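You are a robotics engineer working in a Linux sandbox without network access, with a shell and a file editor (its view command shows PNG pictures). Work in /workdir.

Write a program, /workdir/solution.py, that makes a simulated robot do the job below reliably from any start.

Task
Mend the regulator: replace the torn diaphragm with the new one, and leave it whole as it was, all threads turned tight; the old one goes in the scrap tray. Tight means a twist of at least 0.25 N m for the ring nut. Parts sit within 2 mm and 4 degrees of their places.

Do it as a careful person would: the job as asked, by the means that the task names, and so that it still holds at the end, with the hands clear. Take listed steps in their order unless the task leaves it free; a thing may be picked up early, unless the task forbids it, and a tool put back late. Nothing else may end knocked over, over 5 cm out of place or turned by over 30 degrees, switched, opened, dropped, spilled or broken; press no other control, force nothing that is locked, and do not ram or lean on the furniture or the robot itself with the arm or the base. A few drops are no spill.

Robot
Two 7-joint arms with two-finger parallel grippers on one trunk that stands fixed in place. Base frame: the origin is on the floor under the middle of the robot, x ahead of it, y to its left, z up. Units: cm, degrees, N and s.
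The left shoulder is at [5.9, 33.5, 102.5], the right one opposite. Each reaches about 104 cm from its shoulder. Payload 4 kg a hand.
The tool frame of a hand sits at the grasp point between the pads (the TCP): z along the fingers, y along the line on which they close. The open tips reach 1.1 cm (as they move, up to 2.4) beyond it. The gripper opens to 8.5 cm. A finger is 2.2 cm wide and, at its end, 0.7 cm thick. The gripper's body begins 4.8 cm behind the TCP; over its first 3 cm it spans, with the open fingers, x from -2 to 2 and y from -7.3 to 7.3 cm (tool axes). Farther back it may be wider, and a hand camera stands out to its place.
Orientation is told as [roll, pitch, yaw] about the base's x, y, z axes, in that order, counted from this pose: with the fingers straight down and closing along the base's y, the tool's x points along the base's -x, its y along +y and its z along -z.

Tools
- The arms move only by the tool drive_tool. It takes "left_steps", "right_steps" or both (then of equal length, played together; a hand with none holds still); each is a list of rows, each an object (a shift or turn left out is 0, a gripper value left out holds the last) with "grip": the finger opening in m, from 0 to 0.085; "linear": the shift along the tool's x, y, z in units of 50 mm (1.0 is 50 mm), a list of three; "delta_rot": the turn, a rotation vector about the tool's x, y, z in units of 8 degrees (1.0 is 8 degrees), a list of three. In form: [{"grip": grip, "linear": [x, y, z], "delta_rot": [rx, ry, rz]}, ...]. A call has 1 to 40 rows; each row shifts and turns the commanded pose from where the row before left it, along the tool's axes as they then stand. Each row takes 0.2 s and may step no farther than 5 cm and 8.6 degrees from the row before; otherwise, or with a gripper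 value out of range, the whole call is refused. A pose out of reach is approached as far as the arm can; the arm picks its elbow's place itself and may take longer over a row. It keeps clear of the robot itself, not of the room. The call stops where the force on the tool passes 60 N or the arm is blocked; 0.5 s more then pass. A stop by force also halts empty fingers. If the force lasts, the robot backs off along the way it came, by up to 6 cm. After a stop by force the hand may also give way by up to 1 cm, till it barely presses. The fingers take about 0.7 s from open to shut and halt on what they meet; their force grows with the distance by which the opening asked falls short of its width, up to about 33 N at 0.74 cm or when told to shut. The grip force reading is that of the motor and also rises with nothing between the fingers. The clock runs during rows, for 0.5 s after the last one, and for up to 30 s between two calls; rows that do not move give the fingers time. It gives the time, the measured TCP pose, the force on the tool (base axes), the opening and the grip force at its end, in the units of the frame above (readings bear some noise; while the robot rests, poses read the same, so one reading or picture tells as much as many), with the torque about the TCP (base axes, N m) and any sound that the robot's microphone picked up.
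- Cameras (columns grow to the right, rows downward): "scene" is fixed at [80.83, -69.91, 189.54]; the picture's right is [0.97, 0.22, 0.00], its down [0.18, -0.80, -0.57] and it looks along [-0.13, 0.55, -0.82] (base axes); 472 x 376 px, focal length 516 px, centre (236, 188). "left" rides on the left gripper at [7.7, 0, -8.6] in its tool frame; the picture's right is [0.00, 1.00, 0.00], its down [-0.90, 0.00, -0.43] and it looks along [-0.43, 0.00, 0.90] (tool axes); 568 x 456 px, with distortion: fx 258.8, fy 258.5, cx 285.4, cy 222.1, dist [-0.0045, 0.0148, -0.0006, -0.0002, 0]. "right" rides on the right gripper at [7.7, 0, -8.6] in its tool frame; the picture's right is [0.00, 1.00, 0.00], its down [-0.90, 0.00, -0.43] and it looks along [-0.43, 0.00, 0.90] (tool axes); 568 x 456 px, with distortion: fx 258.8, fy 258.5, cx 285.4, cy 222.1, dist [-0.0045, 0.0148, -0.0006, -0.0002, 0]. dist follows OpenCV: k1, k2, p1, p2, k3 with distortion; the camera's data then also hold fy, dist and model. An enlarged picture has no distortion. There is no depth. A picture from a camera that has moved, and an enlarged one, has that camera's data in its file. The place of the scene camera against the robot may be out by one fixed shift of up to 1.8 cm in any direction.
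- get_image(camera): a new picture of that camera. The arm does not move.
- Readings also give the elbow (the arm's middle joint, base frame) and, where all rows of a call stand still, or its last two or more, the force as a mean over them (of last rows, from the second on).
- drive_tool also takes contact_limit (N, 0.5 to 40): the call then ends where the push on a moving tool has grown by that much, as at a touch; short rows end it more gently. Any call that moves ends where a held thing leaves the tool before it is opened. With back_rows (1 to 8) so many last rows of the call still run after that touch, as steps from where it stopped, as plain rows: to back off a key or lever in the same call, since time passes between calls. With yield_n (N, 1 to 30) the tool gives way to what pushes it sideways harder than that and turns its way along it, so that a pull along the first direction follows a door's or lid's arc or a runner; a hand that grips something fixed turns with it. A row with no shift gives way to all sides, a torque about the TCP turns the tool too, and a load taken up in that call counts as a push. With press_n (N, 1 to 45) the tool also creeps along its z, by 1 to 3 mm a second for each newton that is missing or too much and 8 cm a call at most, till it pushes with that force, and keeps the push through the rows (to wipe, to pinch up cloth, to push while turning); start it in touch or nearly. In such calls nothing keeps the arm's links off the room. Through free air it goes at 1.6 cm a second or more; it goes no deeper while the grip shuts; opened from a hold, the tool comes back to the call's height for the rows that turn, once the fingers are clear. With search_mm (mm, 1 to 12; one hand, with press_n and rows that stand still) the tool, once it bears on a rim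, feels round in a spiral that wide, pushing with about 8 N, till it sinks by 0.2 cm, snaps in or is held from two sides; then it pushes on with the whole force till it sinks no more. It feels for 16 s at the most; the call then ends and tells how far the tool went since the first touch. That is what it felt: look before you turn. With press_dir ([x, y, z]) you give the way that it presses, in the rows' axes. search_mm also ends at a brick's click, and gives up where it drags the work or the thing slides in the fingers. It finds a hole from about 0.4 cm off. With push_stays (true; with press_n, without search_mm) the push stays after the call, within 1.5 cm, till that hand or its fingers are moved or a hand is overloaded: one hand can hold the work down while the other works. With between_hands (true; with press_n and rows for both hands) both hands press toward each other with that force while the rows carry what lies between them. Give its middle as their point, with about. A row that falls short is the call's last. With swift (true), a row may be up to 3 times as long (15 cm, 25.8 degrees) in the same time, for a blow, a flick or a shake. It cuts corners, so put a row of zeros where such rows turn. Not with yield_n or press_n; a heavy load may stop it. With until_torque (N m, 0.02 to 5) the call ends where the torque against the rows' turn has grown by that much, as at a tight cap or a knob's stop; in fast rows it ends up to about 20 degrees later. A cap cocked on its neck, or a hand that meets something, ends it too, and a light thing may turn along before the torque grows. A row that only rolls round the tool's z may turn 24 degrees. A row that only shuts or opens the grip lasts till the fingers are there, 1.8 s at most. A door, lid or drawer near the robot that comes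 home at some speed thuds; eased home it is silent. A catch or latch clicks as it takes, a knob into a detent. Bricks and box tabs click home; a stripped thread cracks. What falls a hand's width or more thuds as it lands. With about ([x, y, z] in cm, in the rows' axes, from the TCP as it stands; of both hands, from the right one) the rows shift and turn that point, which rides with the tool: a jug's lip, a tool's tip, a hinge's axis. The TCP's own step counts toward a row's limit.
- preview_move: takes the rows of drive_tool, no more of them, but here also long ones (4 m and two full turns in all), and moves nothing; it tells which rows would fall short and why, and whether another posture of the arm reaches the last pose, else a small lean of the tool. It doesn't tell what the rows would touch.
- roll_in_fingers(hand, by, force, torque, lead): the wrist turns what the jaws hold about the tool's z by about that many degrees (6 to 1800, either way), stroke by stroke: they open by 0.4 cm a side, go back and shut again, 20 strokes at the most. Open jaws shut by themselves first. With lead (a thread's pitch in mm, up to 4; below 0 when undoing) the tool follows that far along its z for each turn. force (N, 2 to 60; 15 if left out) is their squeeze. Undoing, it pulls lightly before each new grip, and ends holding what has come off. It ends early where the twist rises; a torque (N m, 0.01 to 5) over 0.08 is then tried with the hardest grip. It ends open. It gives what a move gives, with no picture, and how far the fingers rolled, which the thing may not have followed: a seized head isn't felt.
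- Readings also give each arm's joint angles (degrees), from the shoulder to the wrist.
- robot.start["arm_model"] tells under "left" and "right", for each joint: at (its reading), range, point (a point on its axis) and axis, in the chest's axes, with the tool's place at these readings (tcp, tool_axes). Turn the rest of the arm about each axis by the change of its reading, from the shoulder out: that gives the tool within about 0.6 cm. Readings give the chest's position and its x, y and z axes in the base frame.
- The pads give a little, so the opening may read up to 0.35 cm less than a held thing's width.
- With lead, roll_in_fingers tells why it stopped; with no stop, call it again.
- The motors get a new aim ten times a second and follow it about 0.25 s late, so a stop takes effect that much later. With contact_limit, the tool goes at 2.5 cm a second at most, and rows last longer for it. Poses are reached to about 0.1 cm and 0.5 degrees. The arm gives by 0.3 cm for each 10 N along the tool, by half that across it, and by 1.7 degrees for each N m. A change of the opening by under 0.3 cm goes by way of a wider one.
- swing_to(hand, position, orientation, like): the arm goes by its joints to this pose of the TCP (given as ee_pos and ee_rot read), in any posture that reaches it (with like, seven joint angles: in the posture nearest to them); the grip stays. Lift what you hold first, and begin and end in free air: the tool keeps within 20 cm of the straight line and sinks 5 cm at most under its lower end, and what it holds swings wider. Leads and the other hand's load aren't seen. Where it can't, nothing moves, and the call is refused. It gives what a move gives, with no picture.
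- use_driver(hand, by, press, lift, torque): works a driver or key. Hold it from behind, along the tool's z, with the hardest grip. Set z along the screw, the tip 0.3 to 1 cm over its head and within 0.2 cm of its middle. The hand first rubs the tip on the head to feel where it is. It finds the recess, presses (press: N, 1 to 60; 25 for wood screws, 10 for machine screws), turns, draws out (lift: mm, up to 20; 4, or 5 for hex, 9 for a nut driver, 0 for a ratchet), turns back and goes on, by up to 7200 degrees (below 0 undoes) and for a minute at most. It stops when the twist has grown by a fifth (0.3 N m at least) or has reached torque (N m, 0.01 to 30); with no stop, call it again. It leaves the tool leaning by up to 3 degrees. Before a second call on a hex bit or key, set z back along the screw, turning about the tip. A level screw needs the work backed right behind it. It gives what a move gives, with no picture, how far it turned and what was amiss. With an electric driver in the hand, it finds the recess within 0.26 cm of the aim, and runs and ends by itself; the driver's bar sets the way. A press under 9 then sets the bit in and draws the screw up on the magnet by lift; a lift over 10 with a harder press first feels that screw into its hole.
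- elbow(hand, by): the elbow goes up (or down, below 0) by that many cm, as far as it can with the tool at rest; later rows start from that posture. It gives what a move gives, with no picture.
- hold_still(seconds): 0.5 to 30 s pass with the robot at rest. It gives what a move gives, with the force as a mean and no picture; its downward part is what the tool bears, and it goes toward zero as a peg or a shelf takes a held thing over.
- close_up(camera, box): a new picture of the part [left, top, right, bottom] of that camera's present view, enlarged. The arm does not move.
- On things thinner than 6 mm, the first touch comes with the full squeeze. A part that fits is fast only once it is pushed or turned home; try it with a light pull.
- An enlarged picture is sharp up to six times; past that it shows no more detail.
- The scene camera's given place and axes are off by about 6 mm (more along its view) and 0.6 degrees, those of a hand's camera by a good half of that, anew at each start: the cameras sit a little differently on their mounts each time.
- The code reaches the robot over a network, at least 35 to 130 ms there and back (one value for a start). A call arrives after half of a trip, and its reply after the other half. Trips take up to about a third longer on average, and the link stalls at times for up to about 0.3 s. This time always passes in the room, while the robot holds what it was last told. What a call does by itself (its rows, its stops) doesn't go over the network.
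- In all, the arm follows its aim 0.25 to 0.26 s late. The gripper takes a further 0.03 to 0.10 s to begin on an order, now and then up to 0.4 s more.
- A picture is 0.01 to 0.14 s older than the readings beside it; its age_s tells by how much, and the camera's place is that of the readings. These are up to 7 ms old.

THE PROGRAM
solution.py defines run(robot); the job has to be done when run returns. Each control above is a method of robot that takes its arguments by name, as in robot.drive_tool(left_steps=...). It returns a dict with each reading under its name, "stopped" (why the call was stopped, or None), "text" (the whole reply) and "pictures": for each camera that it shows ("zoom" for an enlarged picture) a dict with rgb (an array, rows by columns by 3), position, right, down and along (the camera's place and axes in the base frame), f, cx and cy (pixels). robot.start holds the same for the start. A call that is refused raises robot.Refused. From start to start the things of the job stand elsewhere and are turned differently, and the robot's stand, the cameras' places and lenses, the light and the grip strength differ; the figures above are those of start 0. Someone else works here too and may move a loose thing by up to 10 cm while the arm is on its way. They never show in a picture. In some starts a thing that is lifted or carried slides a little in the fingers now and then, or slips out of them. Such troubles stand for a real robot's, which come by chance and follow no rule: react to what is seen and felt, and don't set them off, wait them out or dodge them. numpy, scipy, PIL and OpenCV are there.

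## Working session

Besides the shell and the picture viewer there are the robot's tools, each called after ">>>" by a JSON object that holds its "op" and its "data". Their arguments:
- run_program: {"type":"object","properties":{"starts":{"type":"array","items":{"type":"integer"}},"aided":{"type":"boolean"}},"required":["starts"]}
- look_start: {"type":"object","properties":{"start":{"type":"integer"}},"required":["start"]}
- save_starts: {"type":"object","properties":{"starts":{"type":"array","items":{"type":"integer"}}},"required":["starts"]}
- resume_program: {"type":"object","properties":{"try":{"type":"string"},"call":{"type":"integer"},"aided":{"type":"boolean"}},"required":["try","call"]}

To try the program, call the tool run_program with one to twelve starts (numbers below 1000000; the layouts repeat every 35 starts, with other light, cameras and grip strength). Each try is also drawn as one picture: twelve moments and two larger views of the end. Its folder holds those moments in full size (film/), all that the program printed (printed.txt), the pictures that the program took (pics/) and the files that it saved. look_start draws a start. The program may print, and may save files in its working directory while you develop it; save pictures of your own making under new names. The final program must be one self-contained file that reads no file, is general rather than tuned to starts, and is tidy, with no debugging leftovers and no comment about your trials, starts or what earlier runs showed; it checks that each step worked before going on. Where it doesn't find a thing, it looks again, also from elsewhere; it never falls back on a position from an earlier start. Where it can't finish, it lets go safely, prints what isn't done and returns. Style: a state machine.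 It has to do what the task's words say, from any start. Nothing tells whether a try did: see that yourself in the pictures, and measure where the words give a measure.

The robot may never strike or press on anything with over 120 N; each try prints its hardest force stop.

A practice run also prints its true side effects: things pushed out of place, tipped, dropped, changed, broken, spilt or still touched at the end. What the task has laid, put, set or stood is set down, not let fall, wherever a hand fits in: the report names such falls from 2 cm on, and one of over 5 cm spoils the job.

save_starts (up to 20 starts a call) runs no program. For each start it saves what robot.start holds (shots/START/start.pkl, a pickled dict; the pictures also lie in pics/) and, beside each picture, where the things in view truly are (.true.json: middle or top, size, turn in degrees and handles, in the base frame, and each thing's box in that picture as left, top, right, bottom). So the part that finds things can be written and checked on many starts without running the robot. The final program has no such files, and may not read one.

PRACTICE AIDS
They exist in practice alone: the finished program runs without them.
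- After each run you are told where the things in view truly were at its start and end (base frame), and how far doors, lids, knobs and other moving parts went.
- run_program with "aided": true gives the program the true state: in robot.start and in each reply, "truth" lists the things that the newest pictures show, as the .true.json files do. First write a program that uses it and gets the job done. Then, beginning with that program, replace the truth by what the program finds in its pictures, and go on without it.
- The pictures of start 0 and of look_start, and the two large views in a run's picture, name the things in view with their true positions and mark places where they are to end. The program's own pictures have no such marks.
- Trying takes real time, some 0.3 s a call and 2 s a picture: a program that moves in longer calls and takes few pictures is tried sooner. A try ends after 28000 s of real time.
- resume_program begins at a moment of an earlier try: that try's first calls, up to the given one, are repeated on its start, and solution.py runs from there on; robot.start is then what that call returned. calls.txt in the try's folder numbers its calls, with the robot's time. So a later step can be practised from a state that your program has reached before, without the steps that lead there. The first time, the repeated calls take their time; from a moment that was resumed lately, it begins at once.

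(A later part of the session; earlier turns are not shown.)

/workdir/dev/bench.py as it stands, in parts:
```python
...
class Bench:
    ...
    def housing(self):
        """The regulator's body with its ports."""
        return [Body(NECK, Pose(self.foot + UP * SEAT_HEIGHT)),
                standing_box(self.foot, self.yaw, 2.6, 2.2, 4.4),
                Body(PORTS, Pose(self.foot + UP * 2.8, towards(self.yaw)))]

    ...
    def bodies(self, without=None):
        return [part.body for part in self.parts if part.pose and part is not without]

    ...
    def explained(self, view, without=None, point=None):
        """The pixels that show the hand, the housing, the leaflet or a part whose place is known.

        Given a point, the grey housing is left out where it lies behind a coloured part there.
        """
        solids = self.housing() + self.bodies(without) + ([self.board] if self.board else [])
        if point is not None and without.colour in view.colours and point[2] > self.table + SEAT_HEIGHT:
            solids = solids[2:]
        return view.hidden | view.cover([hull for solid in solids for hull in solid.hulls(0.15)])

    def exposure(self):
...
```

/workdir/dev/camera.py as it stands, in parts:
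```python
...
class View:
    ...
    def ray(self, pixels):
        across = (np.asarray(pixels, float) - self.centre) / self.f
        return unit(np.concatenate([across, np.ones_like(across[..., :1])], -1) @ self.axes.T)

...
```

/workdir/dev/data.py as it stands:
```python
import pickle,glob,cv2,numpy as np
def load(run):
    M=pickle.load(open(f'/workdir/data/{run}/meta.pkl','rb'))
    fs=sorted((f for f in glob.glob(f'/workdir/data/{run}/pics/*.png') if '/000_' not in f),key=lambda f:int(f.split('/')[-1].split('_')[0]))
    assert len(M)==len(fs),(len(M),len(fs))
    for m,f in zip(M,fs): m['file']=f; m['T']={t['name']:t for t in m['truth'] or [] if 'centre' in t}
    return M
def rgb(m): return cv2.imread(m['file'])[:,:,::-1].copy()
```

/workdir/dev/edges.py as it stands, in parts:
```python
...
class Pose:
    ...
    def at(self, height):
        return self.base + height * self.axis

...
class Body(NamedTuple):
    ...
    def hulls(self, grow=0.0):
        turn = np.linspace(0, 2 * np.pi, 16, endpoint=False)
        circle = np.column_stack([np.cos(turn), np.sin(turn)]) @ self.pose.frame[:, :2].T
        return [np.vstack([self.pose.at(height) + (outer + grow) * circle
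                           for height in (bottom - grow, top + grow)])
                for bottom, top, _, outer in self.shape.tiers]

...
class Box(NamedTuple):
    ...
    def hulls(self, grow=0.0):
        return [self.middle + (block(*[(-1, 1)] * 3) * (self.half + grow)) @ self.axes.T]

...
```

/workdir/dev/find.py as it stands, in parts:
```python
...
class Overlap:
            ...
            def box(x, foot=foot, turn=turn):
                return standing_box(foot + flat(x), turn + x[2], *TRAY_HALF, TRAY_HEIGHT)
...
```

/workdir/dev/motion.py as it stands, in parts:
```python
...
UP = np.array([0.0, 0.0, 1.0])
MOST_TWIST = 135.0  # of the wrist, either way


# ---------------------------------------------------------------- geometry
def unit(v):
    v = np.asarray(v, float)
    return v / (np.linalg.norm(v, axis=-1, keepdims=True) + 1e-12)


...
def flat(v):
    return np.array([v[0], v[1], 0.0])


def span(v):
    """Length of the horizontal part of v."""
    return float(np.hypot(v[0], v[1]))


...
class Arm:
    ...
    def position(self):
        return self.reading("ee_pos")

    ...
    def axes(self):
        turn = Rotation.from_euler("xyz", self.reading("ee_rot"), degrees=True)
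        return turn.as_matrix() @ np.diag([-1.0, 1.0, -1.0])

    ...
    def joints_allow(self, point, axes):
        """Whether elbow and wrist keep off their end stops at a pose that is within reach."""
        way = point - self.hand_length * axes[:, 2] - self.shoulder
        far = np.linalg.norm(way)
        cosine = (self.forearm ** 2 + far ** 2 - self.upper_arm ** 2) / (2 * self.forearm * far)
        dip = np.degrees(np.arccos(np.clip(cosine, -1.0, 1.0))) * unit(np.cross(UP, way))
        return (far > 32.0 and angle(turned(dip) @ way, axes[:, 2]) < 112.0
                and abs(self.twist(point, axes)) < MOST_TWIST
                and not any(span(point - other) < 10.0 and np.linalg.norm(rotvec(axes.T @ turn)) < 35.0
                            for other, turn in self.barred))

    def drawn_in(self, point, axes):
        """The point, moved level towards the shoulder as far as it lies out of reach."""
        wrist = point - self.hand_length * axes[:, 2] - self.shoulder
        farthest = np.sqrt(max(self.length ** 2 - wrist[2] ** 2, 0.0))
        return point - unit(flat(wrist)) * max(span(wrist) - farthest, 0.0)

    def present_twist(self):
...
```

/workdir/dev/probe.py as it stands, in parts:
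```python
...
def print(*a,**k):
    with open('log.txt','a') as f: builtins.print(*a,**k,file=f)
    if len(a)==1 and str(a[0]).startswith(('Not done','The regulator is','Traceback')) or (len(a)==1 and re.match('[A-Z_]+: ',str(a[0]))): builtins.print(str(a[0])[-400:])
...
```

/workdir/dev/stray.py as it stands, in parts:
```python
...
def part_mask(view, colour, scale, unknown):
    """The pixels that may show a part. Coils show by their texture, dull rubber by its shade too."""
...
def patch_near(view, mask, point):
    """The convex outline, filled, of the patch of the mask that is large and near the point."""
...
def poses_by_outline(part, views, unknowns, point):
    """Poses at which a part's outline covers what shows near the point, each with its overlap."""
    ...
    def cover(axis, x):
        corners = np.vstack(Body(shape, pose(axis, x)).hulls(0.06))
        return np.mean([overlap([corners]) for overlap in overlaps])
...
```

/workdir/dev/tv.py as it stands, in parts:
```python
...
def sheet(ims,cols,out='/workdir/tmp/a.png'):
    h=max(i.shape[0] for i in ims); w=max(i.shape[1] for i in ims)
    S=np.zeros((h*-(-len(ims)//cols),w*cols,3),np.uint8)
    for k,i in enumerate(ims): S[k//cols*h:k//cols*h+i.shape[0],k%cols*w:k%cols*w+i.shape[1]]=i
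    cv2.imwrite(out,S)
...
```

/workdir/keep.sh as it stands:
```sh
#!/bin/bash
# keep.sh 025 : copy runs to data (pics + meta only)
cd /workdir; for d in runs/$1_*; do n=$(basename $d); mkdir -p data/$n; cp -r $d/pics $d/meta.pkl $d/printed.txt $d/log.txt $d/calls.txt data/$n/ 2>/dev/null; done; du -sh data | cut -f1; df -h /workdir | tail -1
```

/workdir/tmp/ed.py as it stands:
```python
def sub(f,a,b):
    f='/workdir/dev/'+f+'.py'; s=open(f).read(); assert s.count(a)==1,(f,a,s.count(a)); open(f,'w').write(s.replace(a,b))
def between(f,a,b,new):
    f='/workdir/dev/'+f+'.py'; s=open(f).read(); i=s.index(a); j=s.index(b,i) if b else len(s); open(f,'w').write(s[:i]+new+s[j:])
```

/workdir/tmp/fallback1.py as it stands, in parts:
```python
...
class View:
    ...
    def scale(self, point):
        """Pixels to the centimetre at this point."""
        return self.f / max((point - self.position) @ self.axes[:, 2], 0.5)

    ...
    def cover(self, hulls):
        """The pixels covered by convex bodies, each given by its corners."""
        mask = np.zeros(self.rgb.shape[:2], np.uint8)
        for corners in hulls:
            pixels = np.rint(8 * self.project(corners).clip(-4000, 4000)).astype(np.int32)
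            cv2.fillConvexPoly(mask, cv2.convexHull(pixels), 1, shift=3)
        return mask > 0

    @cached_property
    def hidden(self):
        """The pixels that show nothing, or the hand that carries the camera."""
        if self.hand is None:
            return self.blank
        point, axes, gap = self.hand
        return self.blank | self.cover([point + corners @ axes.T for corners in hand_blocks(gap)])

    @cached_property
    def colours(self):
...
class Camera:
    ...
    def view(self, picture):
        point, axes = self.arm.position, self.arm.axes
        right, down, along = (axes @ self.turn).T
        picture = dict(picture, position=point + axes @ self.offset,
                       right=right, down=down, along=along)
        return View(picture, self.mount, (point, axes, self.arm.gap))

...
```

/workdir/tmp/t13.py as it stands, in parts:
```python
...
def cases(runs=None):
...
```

```bash
cd /workdir; ./keep.sh 032 >/dev/null; grep -v "fit#" runs/032_start0/log.txt; echo; cat runs/032_start15/log.txt
```

```text
0 SURVEY 
43 UNSCREW 
131 LAY_ASIDE ring nut
    drop right [70.28 -5.12 74.  ] slant -0 lean 0 twist 133
    lower -0.01
144 LAY_ASIDE bonnet
  SABOTAGE bonnet tilt 90
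    drop right [ 65.28 -10.12  74.  ] slant 70 lean 20 twist 69
  (sabotage) the bonnet is not in the fingers
170 SEARCH bonnet
  LOCATE#19 bonnet at [ 66.11 -10.16  74.5 ] -> (array([ 65.9 , -10.22,  75.69]), 'tilt 99') true ([65.9, -10.1, 75.7], 100) 2.4s
190 LAY_ASIDE bonnet
    drop right [ 65.28 -10.12  74.  ] slant 90 lean 10 twist -74
    lower 0.00
212 SEARCH bonnet
  LOCATE#24 bonnet at [65.75 -9.87 74.5 ] -> (array([65.31, -9.91, 75.85]), 'tilt 96') true ([65.5, -10.1, 75.8], 100) 2.6s
232 LAY_ASIDE bonnet
    drop right [ 65.28 -10.12  74.  ] slant 70 lean 70 twist 15
    lower -0.20
274 LAY_ASIDE spring
  SABOTAGE spring tilt 85
    drop right [66.28 -0.12 74.  ] slant 60 lean 25 twist 91
  (sabotage) the spring is not in the fingers
306 SEARCH spring
  LOCATE#30 spring at [67.18 -0.18 74.5 ] -> (array([66.9 , -0.15, 74.78]), 'tilt 90') true ([67.0, -0.1, 75.0], 90) 0.5s
323 LAY_ASIDE spring
    drop right [55.28  9.88 74.  ] slant 100 lean 10 twist 108
    lower 0.01
341 SEARCH spring
  LOCATE#45 spring at [56.    9.47 74.5 ] -> (array([55.44, 10.12, 74.8 ]), 'tilt 85') true ([55.5, 10.1, 75.0], 90) 0.5s
400 LAY_ASIDE spring
    drop left [58.28  7.88 74.  ] slant 70 lean 70 twist 21
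    lower -0.07
442 SCRAP 
  SABOTAGE torn diaphragm tilt 100
    drop left [ 60.28 -14.12  74.  ] slant 80 lean 20 twist -109
  (sabotage) the torn diaphragm is not in the fingers
464 SEARCH torn diaphragm
  LOCATE#51 torn diaphragm at [ 59.22 -14.17  74.5 ] -> (array([ 59.35, -13.94,  75.27]), 'tilt 20') true ([57.3, -2.1, 80.7], 0) 2.4s
494 SCRAP 
    drop right [ 74.26 -18.11  74.4 ] slant 5 lean 5 twist 33
SCRAP: the torn diaphragm is not in the fingers
511 SEARCH torn diaphragm
  LOCATE#56 torn diaphragm at [ 57.14 -12.87  74.5 ] -> (array([ 56.91, -12.76,  75.14]), 'tilt 132') true ([57.3, -2.1, 80.7], 0) 1.9s
532 SCRAP 
    drop right [ 74.26 -18.11  74.4 ] slant 90 lean 32 twist 28
    drop right [ 74.37 -18.15  74.4 ] slant 90 lean 32 twist 28
    lower -0.04
556 SEARCH torn diaphragm
  LOCATE#62 torn diaphragm at [ 72.8 -19.8  74.5] -> (array([ 72.96, -19.5 ,  75.45]), 'tilt 0') true ([73.0, -19.5, 75.5], 0) 2.0s
572 FIT new diaphragm
  SABOTAGE new diaphragm tilt 100
  (sabotage) there is no way to move the new diaphragm
572 FIT new diaphragm
Not done: the new diaphragm is not in its place; the spring is not in its place; the bonnet is not in its place; the ring nut is not in its place; the ring nut is not tightened
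cpu 37

0 SURVEY 
    fit#6 ring nut 2 q 0.44 d [-0.11  0.19 -0.81] tilt 0.0 err [ 0.69 -0.36 -0.13] 
    fit#13 ring nut 7 q 0.77 d [-0.68  0.35  0.18] tilt 0.0 err [ 0.01 -0.01  0.05] [-0.19  0.61 -0.52  0.03 -0.64 -0.24]
43 UNSCREW 
135 LAY_ASIDE ring nut
    drop left [55.01 52.99 74.05] slant -0 lean 0 twist 131
    lower 0.02
    fit#14 ring nut 1 q 0.91 d [-0.03 -0.01  0.  ] tilt 0.0 err [-0.02  0.04  0.05] 
148 LAY_ASIDE bonnet
  SABOTAGE bonnet tilt 90
    drop left [47.01 52.99 74.05] slant 70 lean 20 twist -11
  (sabotage) the bonnet is not in the fingers
172 SEARCH bonnet
    fit#19 bonnet 3 q 0.46 d [-0.03 -0.02  0.12] tilt 100.4  
    fit#19 bonnet 1 q 0.47 d [-0. -0. -0.] tilt 100.4  
    fit#19 bonnet 1 q 0.36 d [-0.01  0.    0.  ] tilt 100.4  
    fit#19 bonnet 1 q 0.52 d [0.01 0.   0.  ] tilt 100.4  
    fit#19 bonnet 3 q 0.30 d [-0.26  0.31 -0.51] tilt 80.1  
    fit#19 bonnet 3 q 0.46 d [-0.03 -0.05  0.07] tilt 100.5  
    fit#19 bonnet 1 q 0.46 d [-0. -0. -0.] tilt 100.5  
    fit#19 bonnet 1 q 0.36 d [-0.01  0.    0.  ] tilt 100.5  
    fit#19 bonnet 1 q 0.52 d [0.01 0.   0.  ] tilt 100.5  
    fit#19 bonnet 3 q 0.24 d [-0.1  -0.05  0.09] tilt 79.0  
  LOCATE#19 bonnet at [46.49 53.05 74.55] -> (array([46.36, 53.13, 75.76]), 'tilt 99') true ([46.4, 53.1, 75.8], 100) 3.3s
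210 LAY_ASIDE bonnet
    drop left [61.01 36.99 74.05] slant 70 lean 70 twist 23
    lower -0.07
    fit#20 bonnet 1 q 0.09 d [0.75 1.53 0.  ] tilt 0.0 err [5.26 5.26 0.05] 
LAY_ASIDE: the bonnet is not where it was
254 SEARCH bonnet
    fit#25 bonnet 3 q 0.76 d [ 0.05 -0.   -0.02] tilt 0.1 err [ 0.02 -0.03  0.06] 
    fit#25 bonnet 1 q 0.78 d [ 0.01 -0.    0.  ] tilt 0.1 err [ 0.02 -0.03  0.06] 
    fit#25 bonnet 1 q 0.82 d [-0.02 -0.01  0.  ] tilt 0.1 err [-0.   -0.04  0.06] 
    fit#25 bonnet 1 q 0.75 d [0.02 0.01 0.  ] tilt 0.1 err [ 0.03 -0.02  0.06] 
    fit#25 bonnet 3 q 0.36 d [0.61 0.03 0.21] tilt 170.4 err [ 0.68 -0.01  4.88] 
    fit#25 bonnet 1 q 0.40 d [-0.01  0.01  0.  ] tilt 170.4 err [0.67 0.   4.88] 
    fit#25 bonnet 1 q 0.32 d [ 0.01 -0.   -0.  ] tilt 170.4 err [ 0.69 -0.01  4.88] 
    fit#25 bonnet 1 q 0.39 d [-0.   -0.01  0.  ] tilt 170.4 err [ 0.68 -0.01  4.88] 
    fit#25 bonnet 3 q 0.77 d [-0.    0.   -0.02] tilt 0.1 err [ 0.02 -0.03  0.06] 
    fit#25 bonnet 1 q 0.79 d [ 0.01 -0.    0.  ] tilt 0.1 err [ 0.02 -0.03  0.06] 
    fit#25 bonnet 1 q 0.82 d [-0.02 -0.01  0.  ] tilt 0.1 err [-0.   -0.04  0.06] 
    fit#25 bonnet 1 q 0.75 d [0.02 0.01 0.  ] tilt 0.1 err [ 0.03 -0.02  0.06] 
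    fit#25 bonnet 3 q 0.28 d [-0.37  0.54  0.19] tilt 175.4 err [-0.35  0.5   4.86] 
  LOCATE#25 bonnet at [56.51 32.86 74.55] -> (array([56.52, 33.17, 76.36]), 'tilt 0') true ([56.5, 33.2, 76.4], 0) 2.8s
284 LAY_ASIDE spring
  SABOTAGE spring tilt 85
    drop left [47.01 52.99 74.05] slant 60 lean 25 twist -56
  (sabotage) the spring is not in the fingers
310 SEARCH spring
  LOCATE#30 spring at [45.81 52.87 74.55] -> (array([45.68, 52.83, 74.79]), 'tilt 88') true ([45.8, 52.9, 75.0], 90) 0.5s
340 LAY_ASIDE spring
    drop left [63.01 56.99 74.05] slant 80 lean 10 twist -100
    lower -0.04
362 SEARCH spring
  LOCATE#35 spring at [63.47 56.42 74.55] -> None true ([63.2, 56.8, 75.0], 90) 1.0s
  LOCATE#40 spring at [61.57 51.01 74.55] -> None true ([63.2, 56.8, 75.0], 90) 0.8s
   ! 422.4 ['left hand out of reach, approached as far as the arm can: row 9 (row 9: joint 4 at its end (1 is at the should']
   ! 437.6 ['left hand out of reach, approached as far as the arm can: row 9 (row 9: joint 4 at its end (1 is at the should']
   ! 438.6 ['left hand out of reach, approached as far as the arm can: row 1 (row 1: joint 4 at its end (1 is at the should']
   ! 452.1 ['left hand out of reach, approached as far as the arm can: row 5 (row 5: joint 4 at its end (1 is at the should']
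  LOCATE#47 spring at [59.48 48.74 74.55] -> None true ([63.2, 56.8, 75.0], 90) 0.8s
SEARCH: the spring is nowhere to be seen
509 SEARCH spring
  LOCATE#58 spring at [63.41 56.88 74.55] -> None true ([63.2, 56.8, 75.0], 90) 0.6s
  LOCATE#63 spring at [61.39 50.75 74.55] -> None true ([63.2, 56.8, 75.0], 90) 0.7s
   ! 569.0 ['left hand out of reach, approached as far as the arm can: row 9 (row 9: joint 4 at its end (1 is at the should']
   ! 581.4 ['left hand out of reach, approached as far as the arm can: row 9 (row 9: joint 4 at its end (1 is at the should']
   ! 583.2 ['left hand out of reach, approached as far as the arm can: row 1 (row 1: joint 4 at its end (1 is at the should']
   ! 597.1 ['left hand out of reach, approached as far as the arm can: row 5 (row 5: joint 4 at its end (1 is at the should']
  LOCATE#70 spring at [62.94 42.17 74.55] -> None true ([63.2, 56.8, 75.0], 90) 0.5s
SEARCH: the spring is nowhere to be seen
644 SEARCH spring
  LOCATE#81 spring at [63.39 56.86 74.55] -> None true ([63.2, 56.8, 75.0], 90) 0.8s
  LOCATE#86 spring at [60.41 49.66 74.55] -> None true ([63.2, 56.8, 75.0], 90) 0.3s
   ! 707.5 ['left hand out of reach, approached as far as the arm can: row 10 (row 10: joint 4 at its end (1 is at the shou']
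   ! 722.0 ['left hand out of reach, approached as far as the arm can: row 9 (row 9: joint 4 at its end (1 is at the should']
   ! 723.0 ['left hand out of reach, approached as far as the arm can: row 1 (row 1: joint 4 at its end (1 is at the should']
   ! 736.8 ['left hand out of reach, approached as far as the arm can: row 5 (row 5: joint 4 at its end (1 is at the should']
   ! 738.5 ['left hand out of reach, approached as far as the arm can: row 1 (row 1: joint 4 at its end (1 is at the should']
SEARCH: the spring is nowhere to be seen
787 SEARCH spring
Not done: the new diaphragm is not in its place; the spring is not in its place; the bonnet is not in its place; the ring nut is not in its place; the torn diaphragm is not in the scrap tray; the ring nut is not tightened
cpu 32
```

View /workdir/runs/032_start15/film.png

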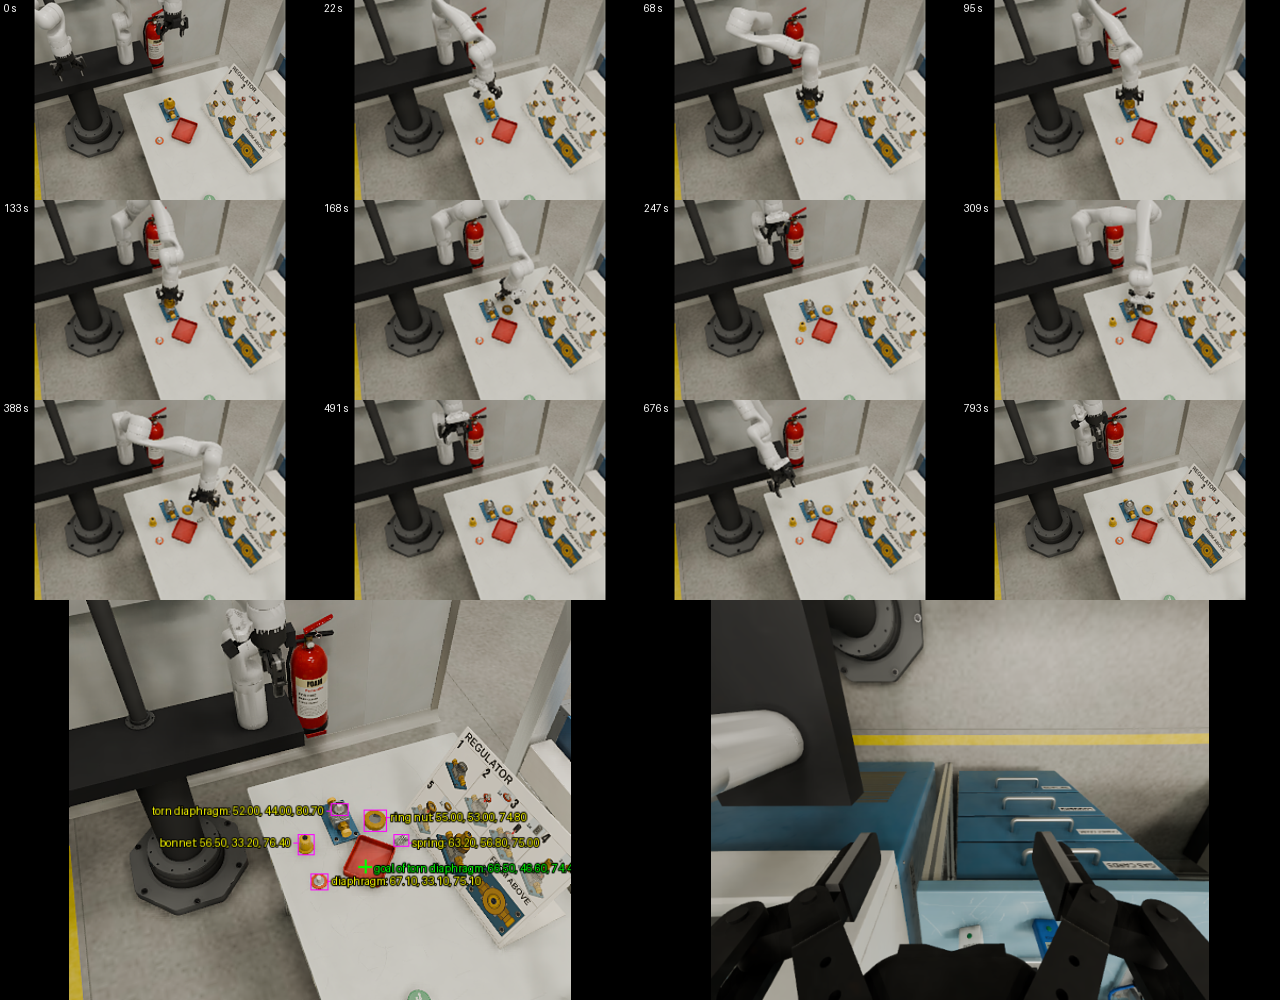

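```bash
cd /workdir; export OMP_NUM_THREADS=1; cat tmp/t13.py; ls data; SHOW="032_15:35" python3 tmp/t13.py 032_start15 2>&1 | tail -20
```

```text
exec(open('/workdir/dev/off.py').read()); ims=[]; import os
NM={'new diaphragm':'diaphragm'}
def cases(runs=None):
    for r in runs or sorted(os.listdir('/workdir/data')):
        if int(r[:3])<25: continue
        M=load(r)
        for i,m in enumerate(M):
            if 'locate' in m:
                name,point=m['locate']; b=bench_of(m); part=[p for p in b.parts if p.name==name][0]
                T={}
                for k in M[i-2:i+1]: T.update(k['T'])
                yield r,i+1,b,part,point,[view(k,m['mount']) for k in M[i-2:i+1]],T.get(NM.get(name,name))
if __name__=='__main__':
  show=os.environ.get('SHOW','').split()
  for r,i,b,part,point,V,t in cases(sys.argv[1:]):
    if os.environ.get('PART') and os.environ['PART'] not in part.name: continue
    t0=time.time(); p=locate(b,part,V,point)
    c=p and np.mean([np.vstack(Body(part.shape,p).hulls()).min(0),np.vstack(Body(part.shape,p).hulls()).max(0)],0)
    print(r,i,part.name,None if p is None else '%s tilt %.0f'%(c,p.tilt),'| true',t and (t['centre'],t['tilt']),'%.1fs'%(time.time()-t0),[tuple(map(float,d)) for d in globals().get('DBG',[])]); globals().get('DBG',[]).clear()
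    if f'{r[:3]}_{r.split("start")[1]}:{i}' in show or show==['all']: ims+=[cv2.resize(draw(v,[(part.shape,p)] if p else [],text=f'{r} {i}'),None,fx=.72,fy=.72,interpolation=cv2.INTER_AREA) for v in V]
  if ims: sheet(ims,3)
018_start0
022_start1
022_start12
022_start14
022_start17
022_start3
022_start5
023_start15
023_start2
025_start1
026_start6
028_start12
028_start15
028_start17
028_start2
028_start5
028_start6
029_start2
029_start5
030_start15
031_start0
032_start0
032_start15
032_start15 19 bonnet [46.17 52.78 76.17] tilt 99 | true ([46.4, 53.1, 75.8], 100) 3.2s []
032_start15 25 bonnet [56.48 33.21 76.41] tilt 1 | true ([56.5, 33.2, 76.4], 0) 2.4s []
032_start15 30 spring [45.74 52.75 74.81] tilt 87 | true ([45.8, 52.9, 75.0], 90) 0.5s []
032_start15 35 spring None | true ([63.2, 56.8, 75.0], 90) 0.8s []
032_start15 40 spring None | true ([63.2, 56.8, 75.0], 90) 0.6s []
032_start15 47 spring None | true ([63.2, 56.8, 75.0], 90) 0.5s []
032_start15 58 spring None | true ([63.2, 56.8, 75.0], 90) 0.5s []
032_start15 63 spring None | true ([63.2, 56.8, 75.0], 90) 0.6s []
032_start15 70 spring None | true None 0.5s []
032_start15 81 spring None | true ([63.2, 56.8, 75.0], 90) 0.5s []
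032_start15 86 spring None | true ([63.2, 56.8, 75.0], 90) 0.4s []
```

```bash
cd /workdir; export OMP_NUM_THREADS=1; cat dev/tv.py | head -70; cat > tmp/t21.py <<'E'
exec(open('/workdir/tmp/t13.py').read().split("if __name__")[0])
want=sys.argv[1:]
for r,i,b,part,point,V,t in cases(sorted({'%s_start%s'%tuple(w.split(':')[0].split('_')) for w in want})):
    if f'{r[:3]}_{r.split("start")[1]}:{i}' not in want: continue
    U=[b.explained(v,part,point) for v in V]
    P=poses_by_outline(part,V,U,point); print(r,i,[(np.round(p.at(1.7),1),round(p.tilt),round(f,2)) for p,f in P])
    for v,u in zip(V,U):
        m=part_mask(v,part.colour,v.scale(point),u); pa=patch_near(v,m,point)
        im=v.rgb.copy()
        for k,c in((m,(0,255,0)),(pa,(255,0,255)),(u,(0,0,255))):
            if k is not None: cv2.drawContours(im,cv2.findContours(k.astype(np.uint8),cv2.RETR_LIST,cv2.CHAIN_APPROX_NONE)[0],-1,c,1)
        ims.append(cv2.resize(im,None,fx=.72,fy=.72,interpolation=cv2.INTER_AREA))
sheet(ims,3)
E
python3 tmp/t21.py 032_15:30 032_15:35 032_0:30 032_0:45
```

```text
import sys; sys.path.insert(0,'/workdir'); sys.path.insert(0,'/workdir/dev')
from data import *; from mont import mont
for _f in ['motion','camera','edges','shapes']+globals().get('MORE',[]): exec(compile(open(f'/workdir/dev/{_f}.py').read(),_f,'exec'))
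np.set_printoptions(precision=2,suppress=True,linewidth=200)
def hand(m):
    if m['cam']=='scene': return None
    n=m['now']; s=m['cam']
    return np.array(n[s+'_ee_pos']),Rotation.from_euler('xyz',n[s+'_ee_rot'],degrees=True).as_matrix()@np.diag([-1.,1,-1]),n[s+'_finger_gap']
CAMAX=np.column_stack([[0,1,0],[-.9032,0,-.4293],[-.4293,0,.9032]])
def view(m,mount=np.zeros(6)):
    pic=dict(m['pic'],rgb=rgb(m)); h=hand(m)
    if h is not None:
        A=h[1]@CAMAX; pic.update(position=h[0]+h[1]@[7.68,0,-8.6],right=A[:,0],down=A[:,1],along=A[:,2])
    return View(pic,mount,h)
def draw(v,items,others=(),crop=None,text=''):
    im=v.rgb[:,:,::-1].copy()
    cs,_=cv2.findContours(v.hidden.astype(np.uint8),cv2.RETR_LIST,cv2.CHAIN_APPROX_NONE); cv2.drawContours(im,cs,-1,(255,0,255),1)
    for sh,p in items:
        t=Tracer(v,sh,p,others)
        if len(t.pixels)==0: continue
        o,w=t.match(.07)
        for q,a,b in zip(t.pixels,o,w): cv2.circle(im,tuple(np.rint(q*8).astype(int)),9,(0,255,0) if b>0 and abs(a)<.035 else (255,0,0),-1,cv2.LINE_AA,3)
    if crop:
        c=np.rint(v.project(items[0][1].at(items[0][0].height/2))).astype(int); c=np.clip(c,crop,v.size-crop); im=im[c[1]-crop:c[1]+crop,c[0]-crop:c[0]+crop].copy()
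    cv2.putText(im,text,(3,14),0,.45,(0,0,255),1)
    return im
RUNS=['018_start0','022_start1','022_start3','022_start5','022_start12','022_start14','022_start17','023_start2','023_start15']
def calib(M,show=None,use=None):
    V=[view(m) for m in M if m['tag']=='calibz']; t=[m['T']['bonnet'] for m in M if 'bonnet' in m['T']][0]; top=np.array([*t['centre'][:2],79.4])
    if use: V=[V[i] for i in use]
    mo=np.zeros(6); p,q=fit_shape(V,WHOLE_TOP,Pose(top+[.2,-.2,.2]),.3*np.eye(3),mount=mo)
    if show is not None: show+=[draw(v,[(WHOLE_TOP,p)]) for v in V][:7]
    return mo,p.base+UP*5.2,q
def exact(c):
    if c[1]>40: return np.array([round(c[0]),44.,0])
    v=round((c[0]+c[1])/2**.5); return np.array([v+42,v-42,0])/2**.5
def truepose(t): return Pose(np.array([*t['centre'][:2],t['foot_top_z'][0]],float))
def mounts():
    f='/workdir/tmp/mounts.pkl'
    try: return pickle.load(open(f,'rb'))
    except Exception: pass
    D={r:calib(load(r))[:2] for r in RUNS}; pickle.dump(D,open(f,'wb')); return D
XY=np.eye(3)[:2]
SH={'ring nut':NUT,'bonnet':BONNET,'spring':SPRING,'diaphragm':DISC,'torn diaphragm':TORN}
def items(kinds,names):
    D=mounts(); out=[]
    for r in RUNS:
        M=load(r); cam=[m['cam'] for m in M if m['tag']=='calibz'][0]
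        for m in M:
            for n in names:
                if m['cam']==cam and 'zoom' in m['file'] and any(m['tag'].startswith(k+' '+n) for k in kinds) and n in m['T']: out.append((r,m,n,D[r][0]))
    return out
def sheet(ims,cols,out='/workdir/tmp/a.png'):
    h=max(i.shape[0] for i in ims); w=max(i.shape[1] for i in ims)
    S=np.zeros((h*-(-len(ims)//cols),w*cols,3),np.uint8)
    for k,i in enumerate(ims): S[k//cols*h:k//cols*h+i.shape[0],k%cols*w:k%cols*w+i.shape[1]]=i
    cv2.imwrite(out,S)
def bench_of(m):
    b=Bench(); d=m['bench']; b.foot,b.yaw=d['foot'],d['yaw']; b.tray=d['tray'] and Box(*d['tray']); b.board=d['board'] and Box(*d['board'])
    for p in b.parts: p.pose=d['poses'][p.name] and Pose(*d['poses'][p.name])
    b.stack=[p for n in d['stack'] for p in b.parts if p.name==n]
    return b
def survey_views(M):
    k=[i for i,m in enumerate(M) if not m['tag'].startswith('SURVEY')][0]
    return [view(m,M[k]['mount']) for m in M[:k] if m['cam']!='scene' and 'zoom' not in m['file']],bench_of(M[k])
032_start0 30 [(array([66.9, -0.3, 74.3]), 90, np.float64(0.83)), (array([66.8, -0.3, 74.6]), 90, np.float64(0.83)), (array([66.8, -0.3, 74.9]), 75, np.float64(0.83)), (array([66.8, -0.3, 75. ]), 122, np.float64(0.83))]
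032_start0 45 [(array([55.4, 10.2, 74.8]), 87, np.float64(0.79)), (array([55.4, 10.1, 74.9]), 89, np.float64(0.79)), (array([55.4, 10.2, 74.7]), 61, np.float64(0.78)), (array([55.3, 10.2, 74.7]), 119, np.float64(0.78))]
032_start15 30 [(array([45.7, 52.8, 74.8]), 93, np.float64(0.83)), (array([45.7, 52.8, 74.9]), 88, np.float64(0.83)), (array([45.6, 52.9, 74.8]), 49, np.float64(0.81)), (array([45.6, 52.9, 74.5]), 126, np.float64(0.8))]
032_start15 35 [(array([63.1, 56.7, 75.1]), 38, np.float64(0.56)), (array([63.1, 56.6, 75.1]), 141, np.float64(0.56)), (array([63.1, 56.6, 75.3]), 37, np.float64(0.56)), (array([63.1, 56. , 76.7]), 100, np.float64(0.52))]
```

View /workdir/tmp/a.png

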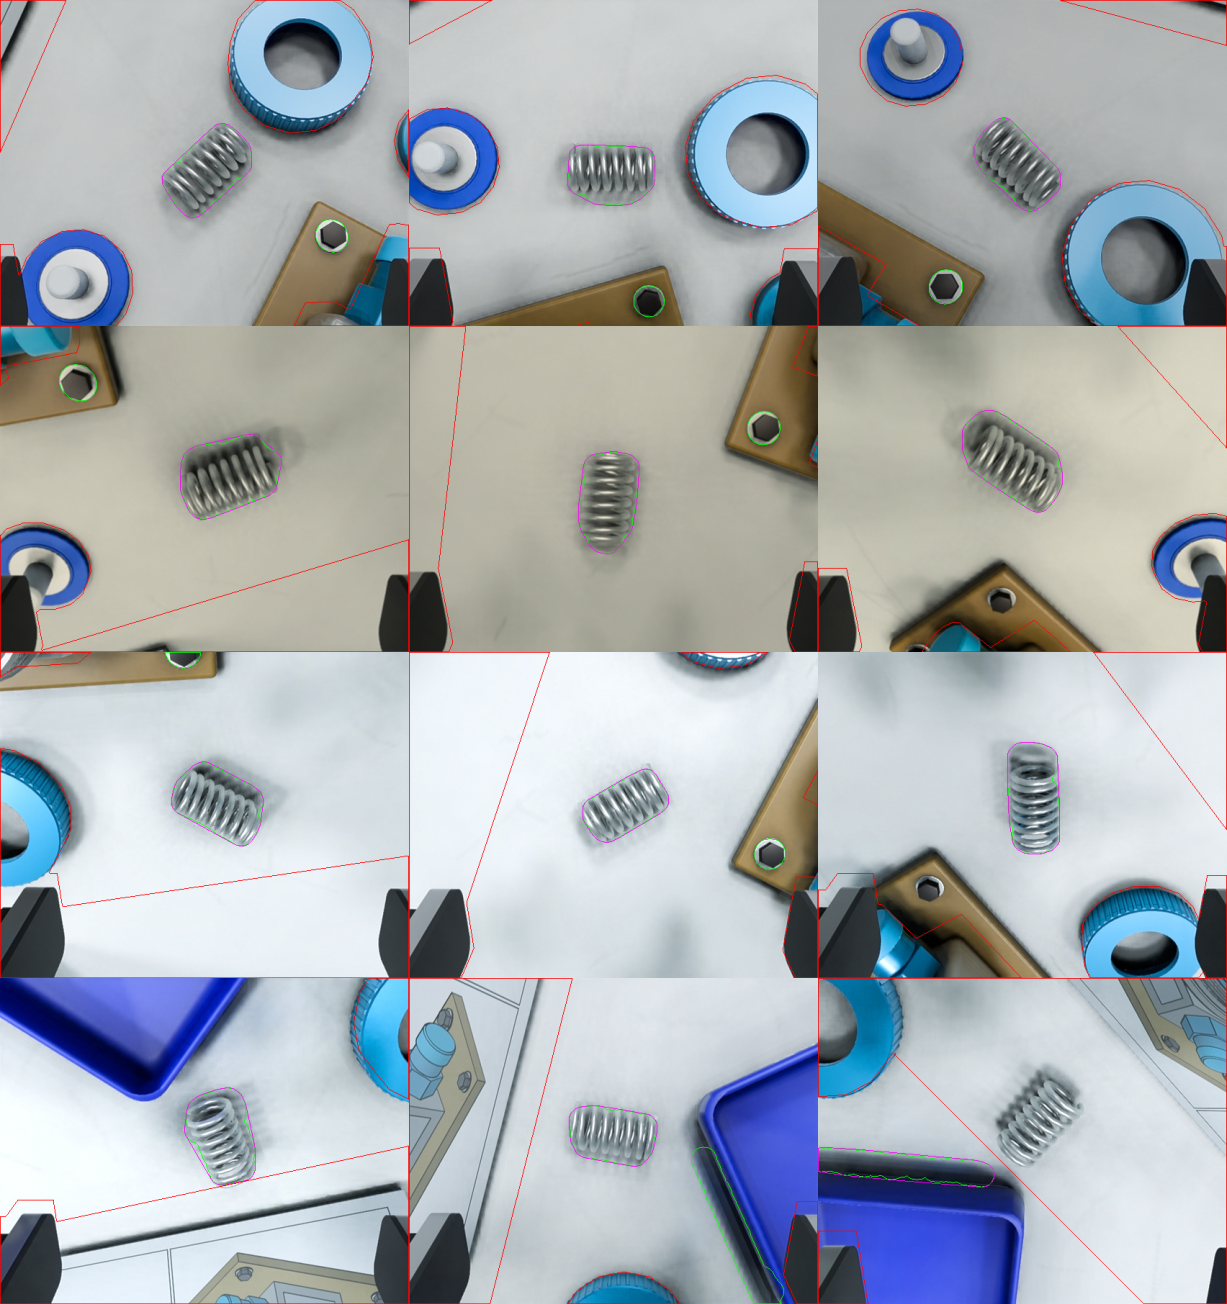

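```bash
cd /workdir; export OMP_NUM_THREADS=1; cat > tmp/e.py <<'E'
from ed import *
sub('camera','''    @cached_property
    def hidden(self):''','''    def cover_box(self, box):
        """The pixels covered by a box, which may reach behind the camera."""
        rays = self.ray(np.stack(np.meshgrid(*map(np.arange, self.size)), -1)) @ box.axes + 1e-9
        eye = (self.position - box.middle) @ box.axes
        near, far = ((side * np.sign(rays) * box.half - eye) / rays for side in (-1, 1))
        return np.maximum(near.max(-1), 0.0) < far.min(-1)

    @cached_property
    def hidden(self):''')
sub('bench','''        solids = self.housing() + self.bodies(without) + ([self.board] if self.board else [])
''','''        solids = self.housing() + self.bodies(without)
''')
sub('bench','''        return view.hidden | view.cover([hull for solid in solids for hull in solid.hulls(0.15)])
''','''        mask = view.hidden | view.cover([hull for solid in solids for hull in solid.hulls(0.15)])
        return mask | view.cover_box(self.board) if self.board else mask
''')
sub('motion','''        """The point, moved level towards the shoulder as far as it lies out of reach."""
        wrist = point - self.hand_length * axes[:, 2] - self.shoulder
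        farthest = np.sqrt(max(self.length ** 2 - wrist[2] ** 2, 0.0))
        return point - unit(flat(wrist)) * max(span(wrist) - farthest, 0.0)
''','''        """The point, moved level as far as it lies out of reach."""
        wrist = point - self.hand_length * axes[:, 2] - self.shoulder
        limits = np.sqrt(np.maximum(np.square([FOLDED, self.length]) - wrist[2] ** 2, 0.0))
        return point + unit(flat(wrist)) * (np.clip(span(wrist), *limits) - span(wrist))
''')
sub('motion','far > 32.0','far > FOLDED + 2.0')
sub('motion','''MOST_TWIST = 135.0  # of the wrist, either way
''','''MOST_TWIST = 135.0  # of the wrist, either way
FOLDED = 29.0       # the least distance from shoulder to wrist
''')
E
cd tmp && python3 e.py; cd ..; sed -i 's/ims.append(cv2.resize(im,/ims.append(cv2.resize(im[:,:,::-1],/' tmp/t21.py; python3 tmp/t21.py 032_15:35 032_0:51 032_0:56 032_0:62; python3 tmp/t13.py 032_start0 032_start15; ls runs/032_start15/film; sed -n 118,140p runs/032_start15/calls.txt
```

```text
032_start0 51 [(array([ 58.8, -14.4,  73.1]), 158, np.float64(0.82)), (array([ 59.2, -13.7,  75.9]), 19, np.float64(0.81)), (array([ 59.1, -14.1,  76.2]), 0, np.float64(0.79)), (array([ 59.1, -14.6,  76.1]), 16, np.float64(0.78))]
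032_start0 56 [(array([ 56.6, -12.3,  74.2]), 139, np.float64(0.84)), (array([ 56.7, -12.3,  74.2]), 140, np.float64(0.83)), (array([ 57. , -12.6,  73.1]), 166, np.float64(0.82)), (array([ 56.9, -13.2,  76.1]), 8, np.float64(0.82))]
032_start0 62 [(array([ 72.9, -19.5,  72.9]), 180, np.float64(0.97)), (array([ 72.9, -19.5,  76. ]), 0, np.float64(0.97)), (array([ 73.6, -19.5,  73.2]), 154, np.float64(0.95)), (array([ 73.5, -19.3,  73.1]), 154, np.float64(0.95))]
032_start15 35 [(array([63.1, 56.6, 75.4]), 96, np.float64(0.62)), (array([63.2, 56.6, 75.3]), 135, np.float64(0.62)), (array([63.2, 56.6, 75.3]), 84, np.float64(0.62)), (array([63.2, 56.6, 75.3]), 47, np.float64(0.62))]
032_start0 19 bonnet [ 65.55 -10.42  76.12] tilt 99 | true ([65.9, -10.1, 75.7], 100) 2.3s []
032_start0 24 bonnet [64.94 -9.59 76.21] tilt 97 | true ([65.5, -10.1, 75.8], 100) 2.1s []
032_start0 30 spring [66.81 -0.24 74.57] tilt 90 | true ([67.0, -0.1, 75.0], 90) 0.6s []
032_start0 45 spring [55.46 10.14 74.79] tilt 87 | true ([55.5, 10.1, 75.0], 90) 0.7s []
032_start0 51 torn diaphragm [ 59.11 -14.18  75.05] tilt 19 | true None 1.7s []
032_start0 56 torn diaphragm [ 57.34 -13.37  75.35] tilt 137 | true None 1.9s []
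032_start0 62 torn diaphragm [ 72.95 -19.56  75.28] tilt 1 | true None 2.1s []
032_start15 19 bonnet [46.17 52.78 76.17] tilt 99 | true ([46.4, 53.1, 75.8], 100) 2.6s []
032_start15 25 bonnet [56.48 33.21 76.41] tilt 1 | true ([56.5, 33.2, 76.4], 0) 2.5s []
032_start15 30 spring [45.74 52.75 74.81] tilt 87 | true ([45.8, 52.9, 75.0], 90) 0.5s []
032_start15 35 spring None | true ([63.2, 56.8, 75.0], 90) 0.6s []
032_start15 40 spring None | true ([63.2, 56.8, 75.0], 90) 0.9s []
032_start15 47 spring None | true ([63.2, 56.8, 75.0], 90) 0.7s []
032_start15 58 spring None | true ([63.2, 56.8, 75.0], 90) 0.7s []
032_start15 63 spring None | true ([63.2, 56.8, 75.0], 90) 0.7s []
032_start15 70 spring None | true None 0.7s []
032_start15 81 spring None | true ([63.2, 56.8, 75.0], 90) 0.7s []
032_start15 86 spring None | true ([63.2, 56.8, 75.0], 90) 0.6s []
00_0s.png
01_22s.png
02_68s.png
03_95s.png
04_133s.png
05_168s.png
06_247s.png
07_309s.png
08_388s.png
09_491s.png
10_676s.png
11_793s.png
118 246.8 s swing_to
119 250.3 s drive_tool
120 253.9 s drive_tool
121 254.0 s close_up
122 257.4 s drive_tool
123 263.0 s swing_to
124 265.2 s drive_tool
125 267.6 s drive_tool
126 267.7 s get_image
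127 269.9 s drive_tool
128 270.1 s get_image
129 273.8 s drive_tool
130 274.6 s drive_tool
131 274.8 s close_up
132 278.7 s drive_tool
133 279.5 s drive_tool
134 279.7 s close_up
135 280.5 s drive_tool
136 284.3 s drive_tool
137 284.4 s close_up
138 288.6 s drive_tool
139 293.5 s drive_tool
140 294.6 s drive_tool
```

View /workdir/tmp/a.png

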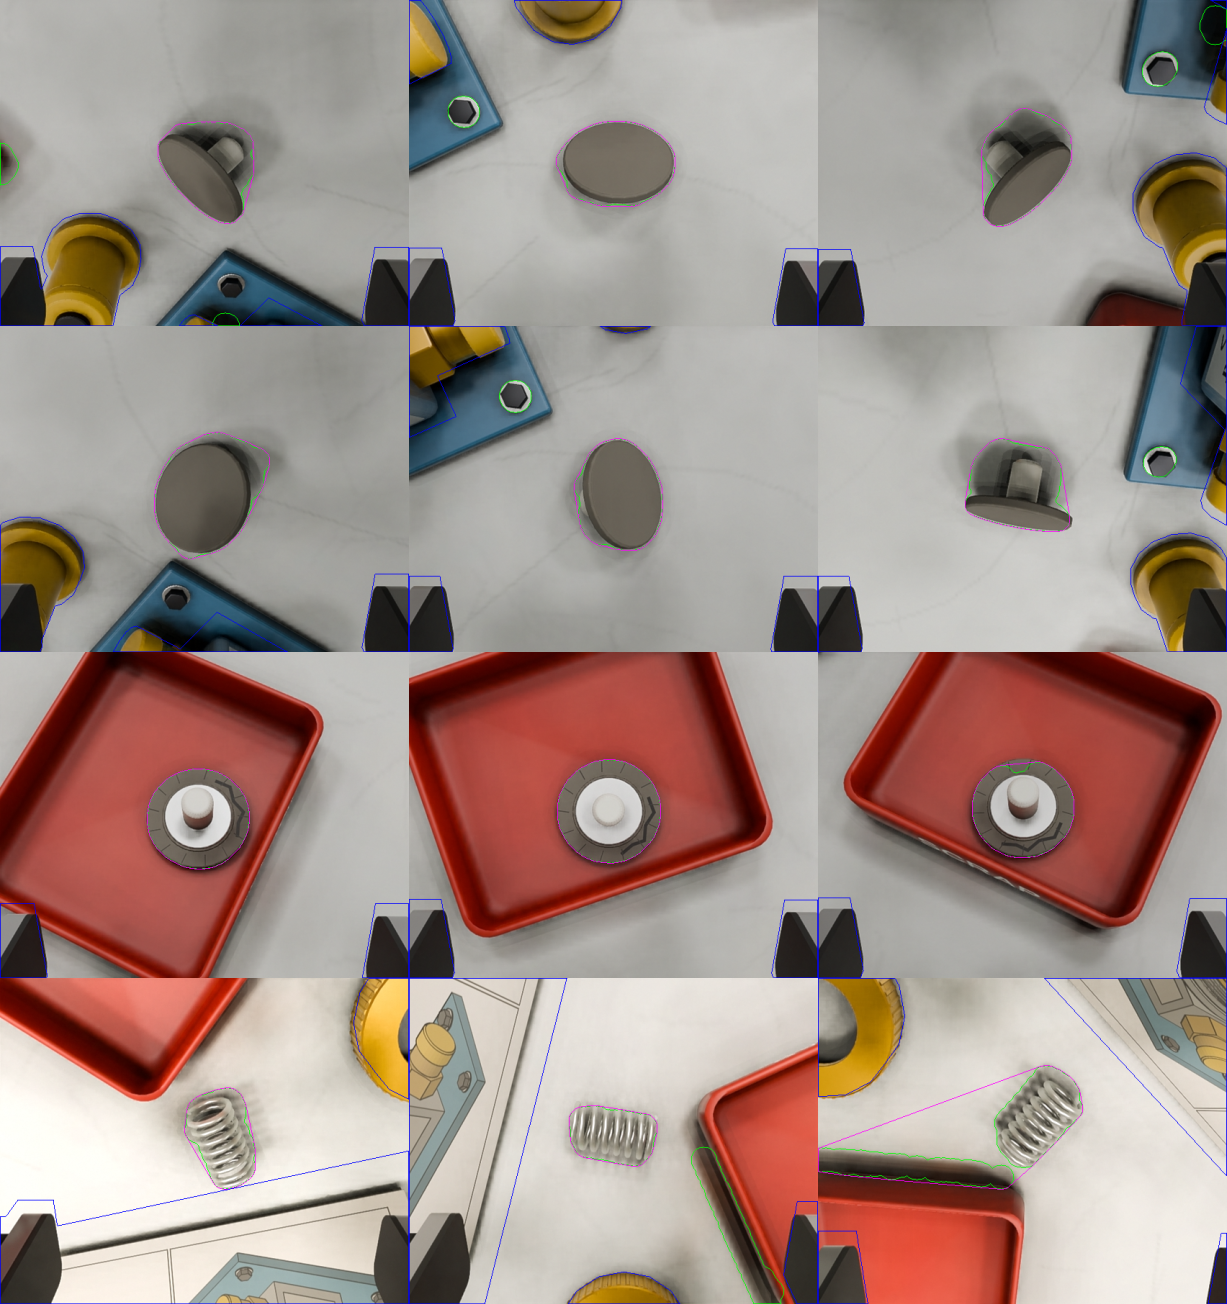

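```bash
cd /workdir; export OMP_NUM_THREADS=1; cat > tmp/t22.py <<'E'
exec(open('/workdir/tmp/t13.py').read().split("if __name__")[0])
want=sys.argv[1:]
def show(v,scale):
    light=np.log(v.rgb.mean(2)+20.)
    a=cv2.GaussianBlur(light,(0,0),0.03*scale+.3); b=cv2.GaussianBlur(light,(0,0),0.1*scale+.6)
    e=cv2.GaussianBlur(np.abs(a-b),(0,0),.12*scale)
    im=v.rgb.copy()
    for th,c in((.015,(0,255,0)),(.025,(255,0,0)),(.04,(0,0,255))):
        cv2.drawContours(im,cv2.findContours((e>th).astype(np.uint8),cv2.RETR_LIST,cv2.CHAIN_APPROX_NONE)[0],-1,c,1)
    ims.append(cv2.resize(im[:,:,::-1],None,fx=.72,fy=.72,interpolation=cv2.INTER_AREA))
for r,i,b,part,point,V,t in cases(sorted({'%s_start%s'%tuple(w.split(':')[0].split('_')) for w in want})):
    if f'{r[:3]}_{r.split("start")[1]}:{i}' not in want: continue
    for v in V[1:]: show(v,v.scale(point))
    m=load(r)[i-4]; v=view(m,m['mount']); show(v,v.f/(v.position[2]-74))
sheet(ims,3)
E
python3 tmp/t22.py 032_15:30 032_15:35 032_0:30 032_0:45
```

```text
(no output)
```

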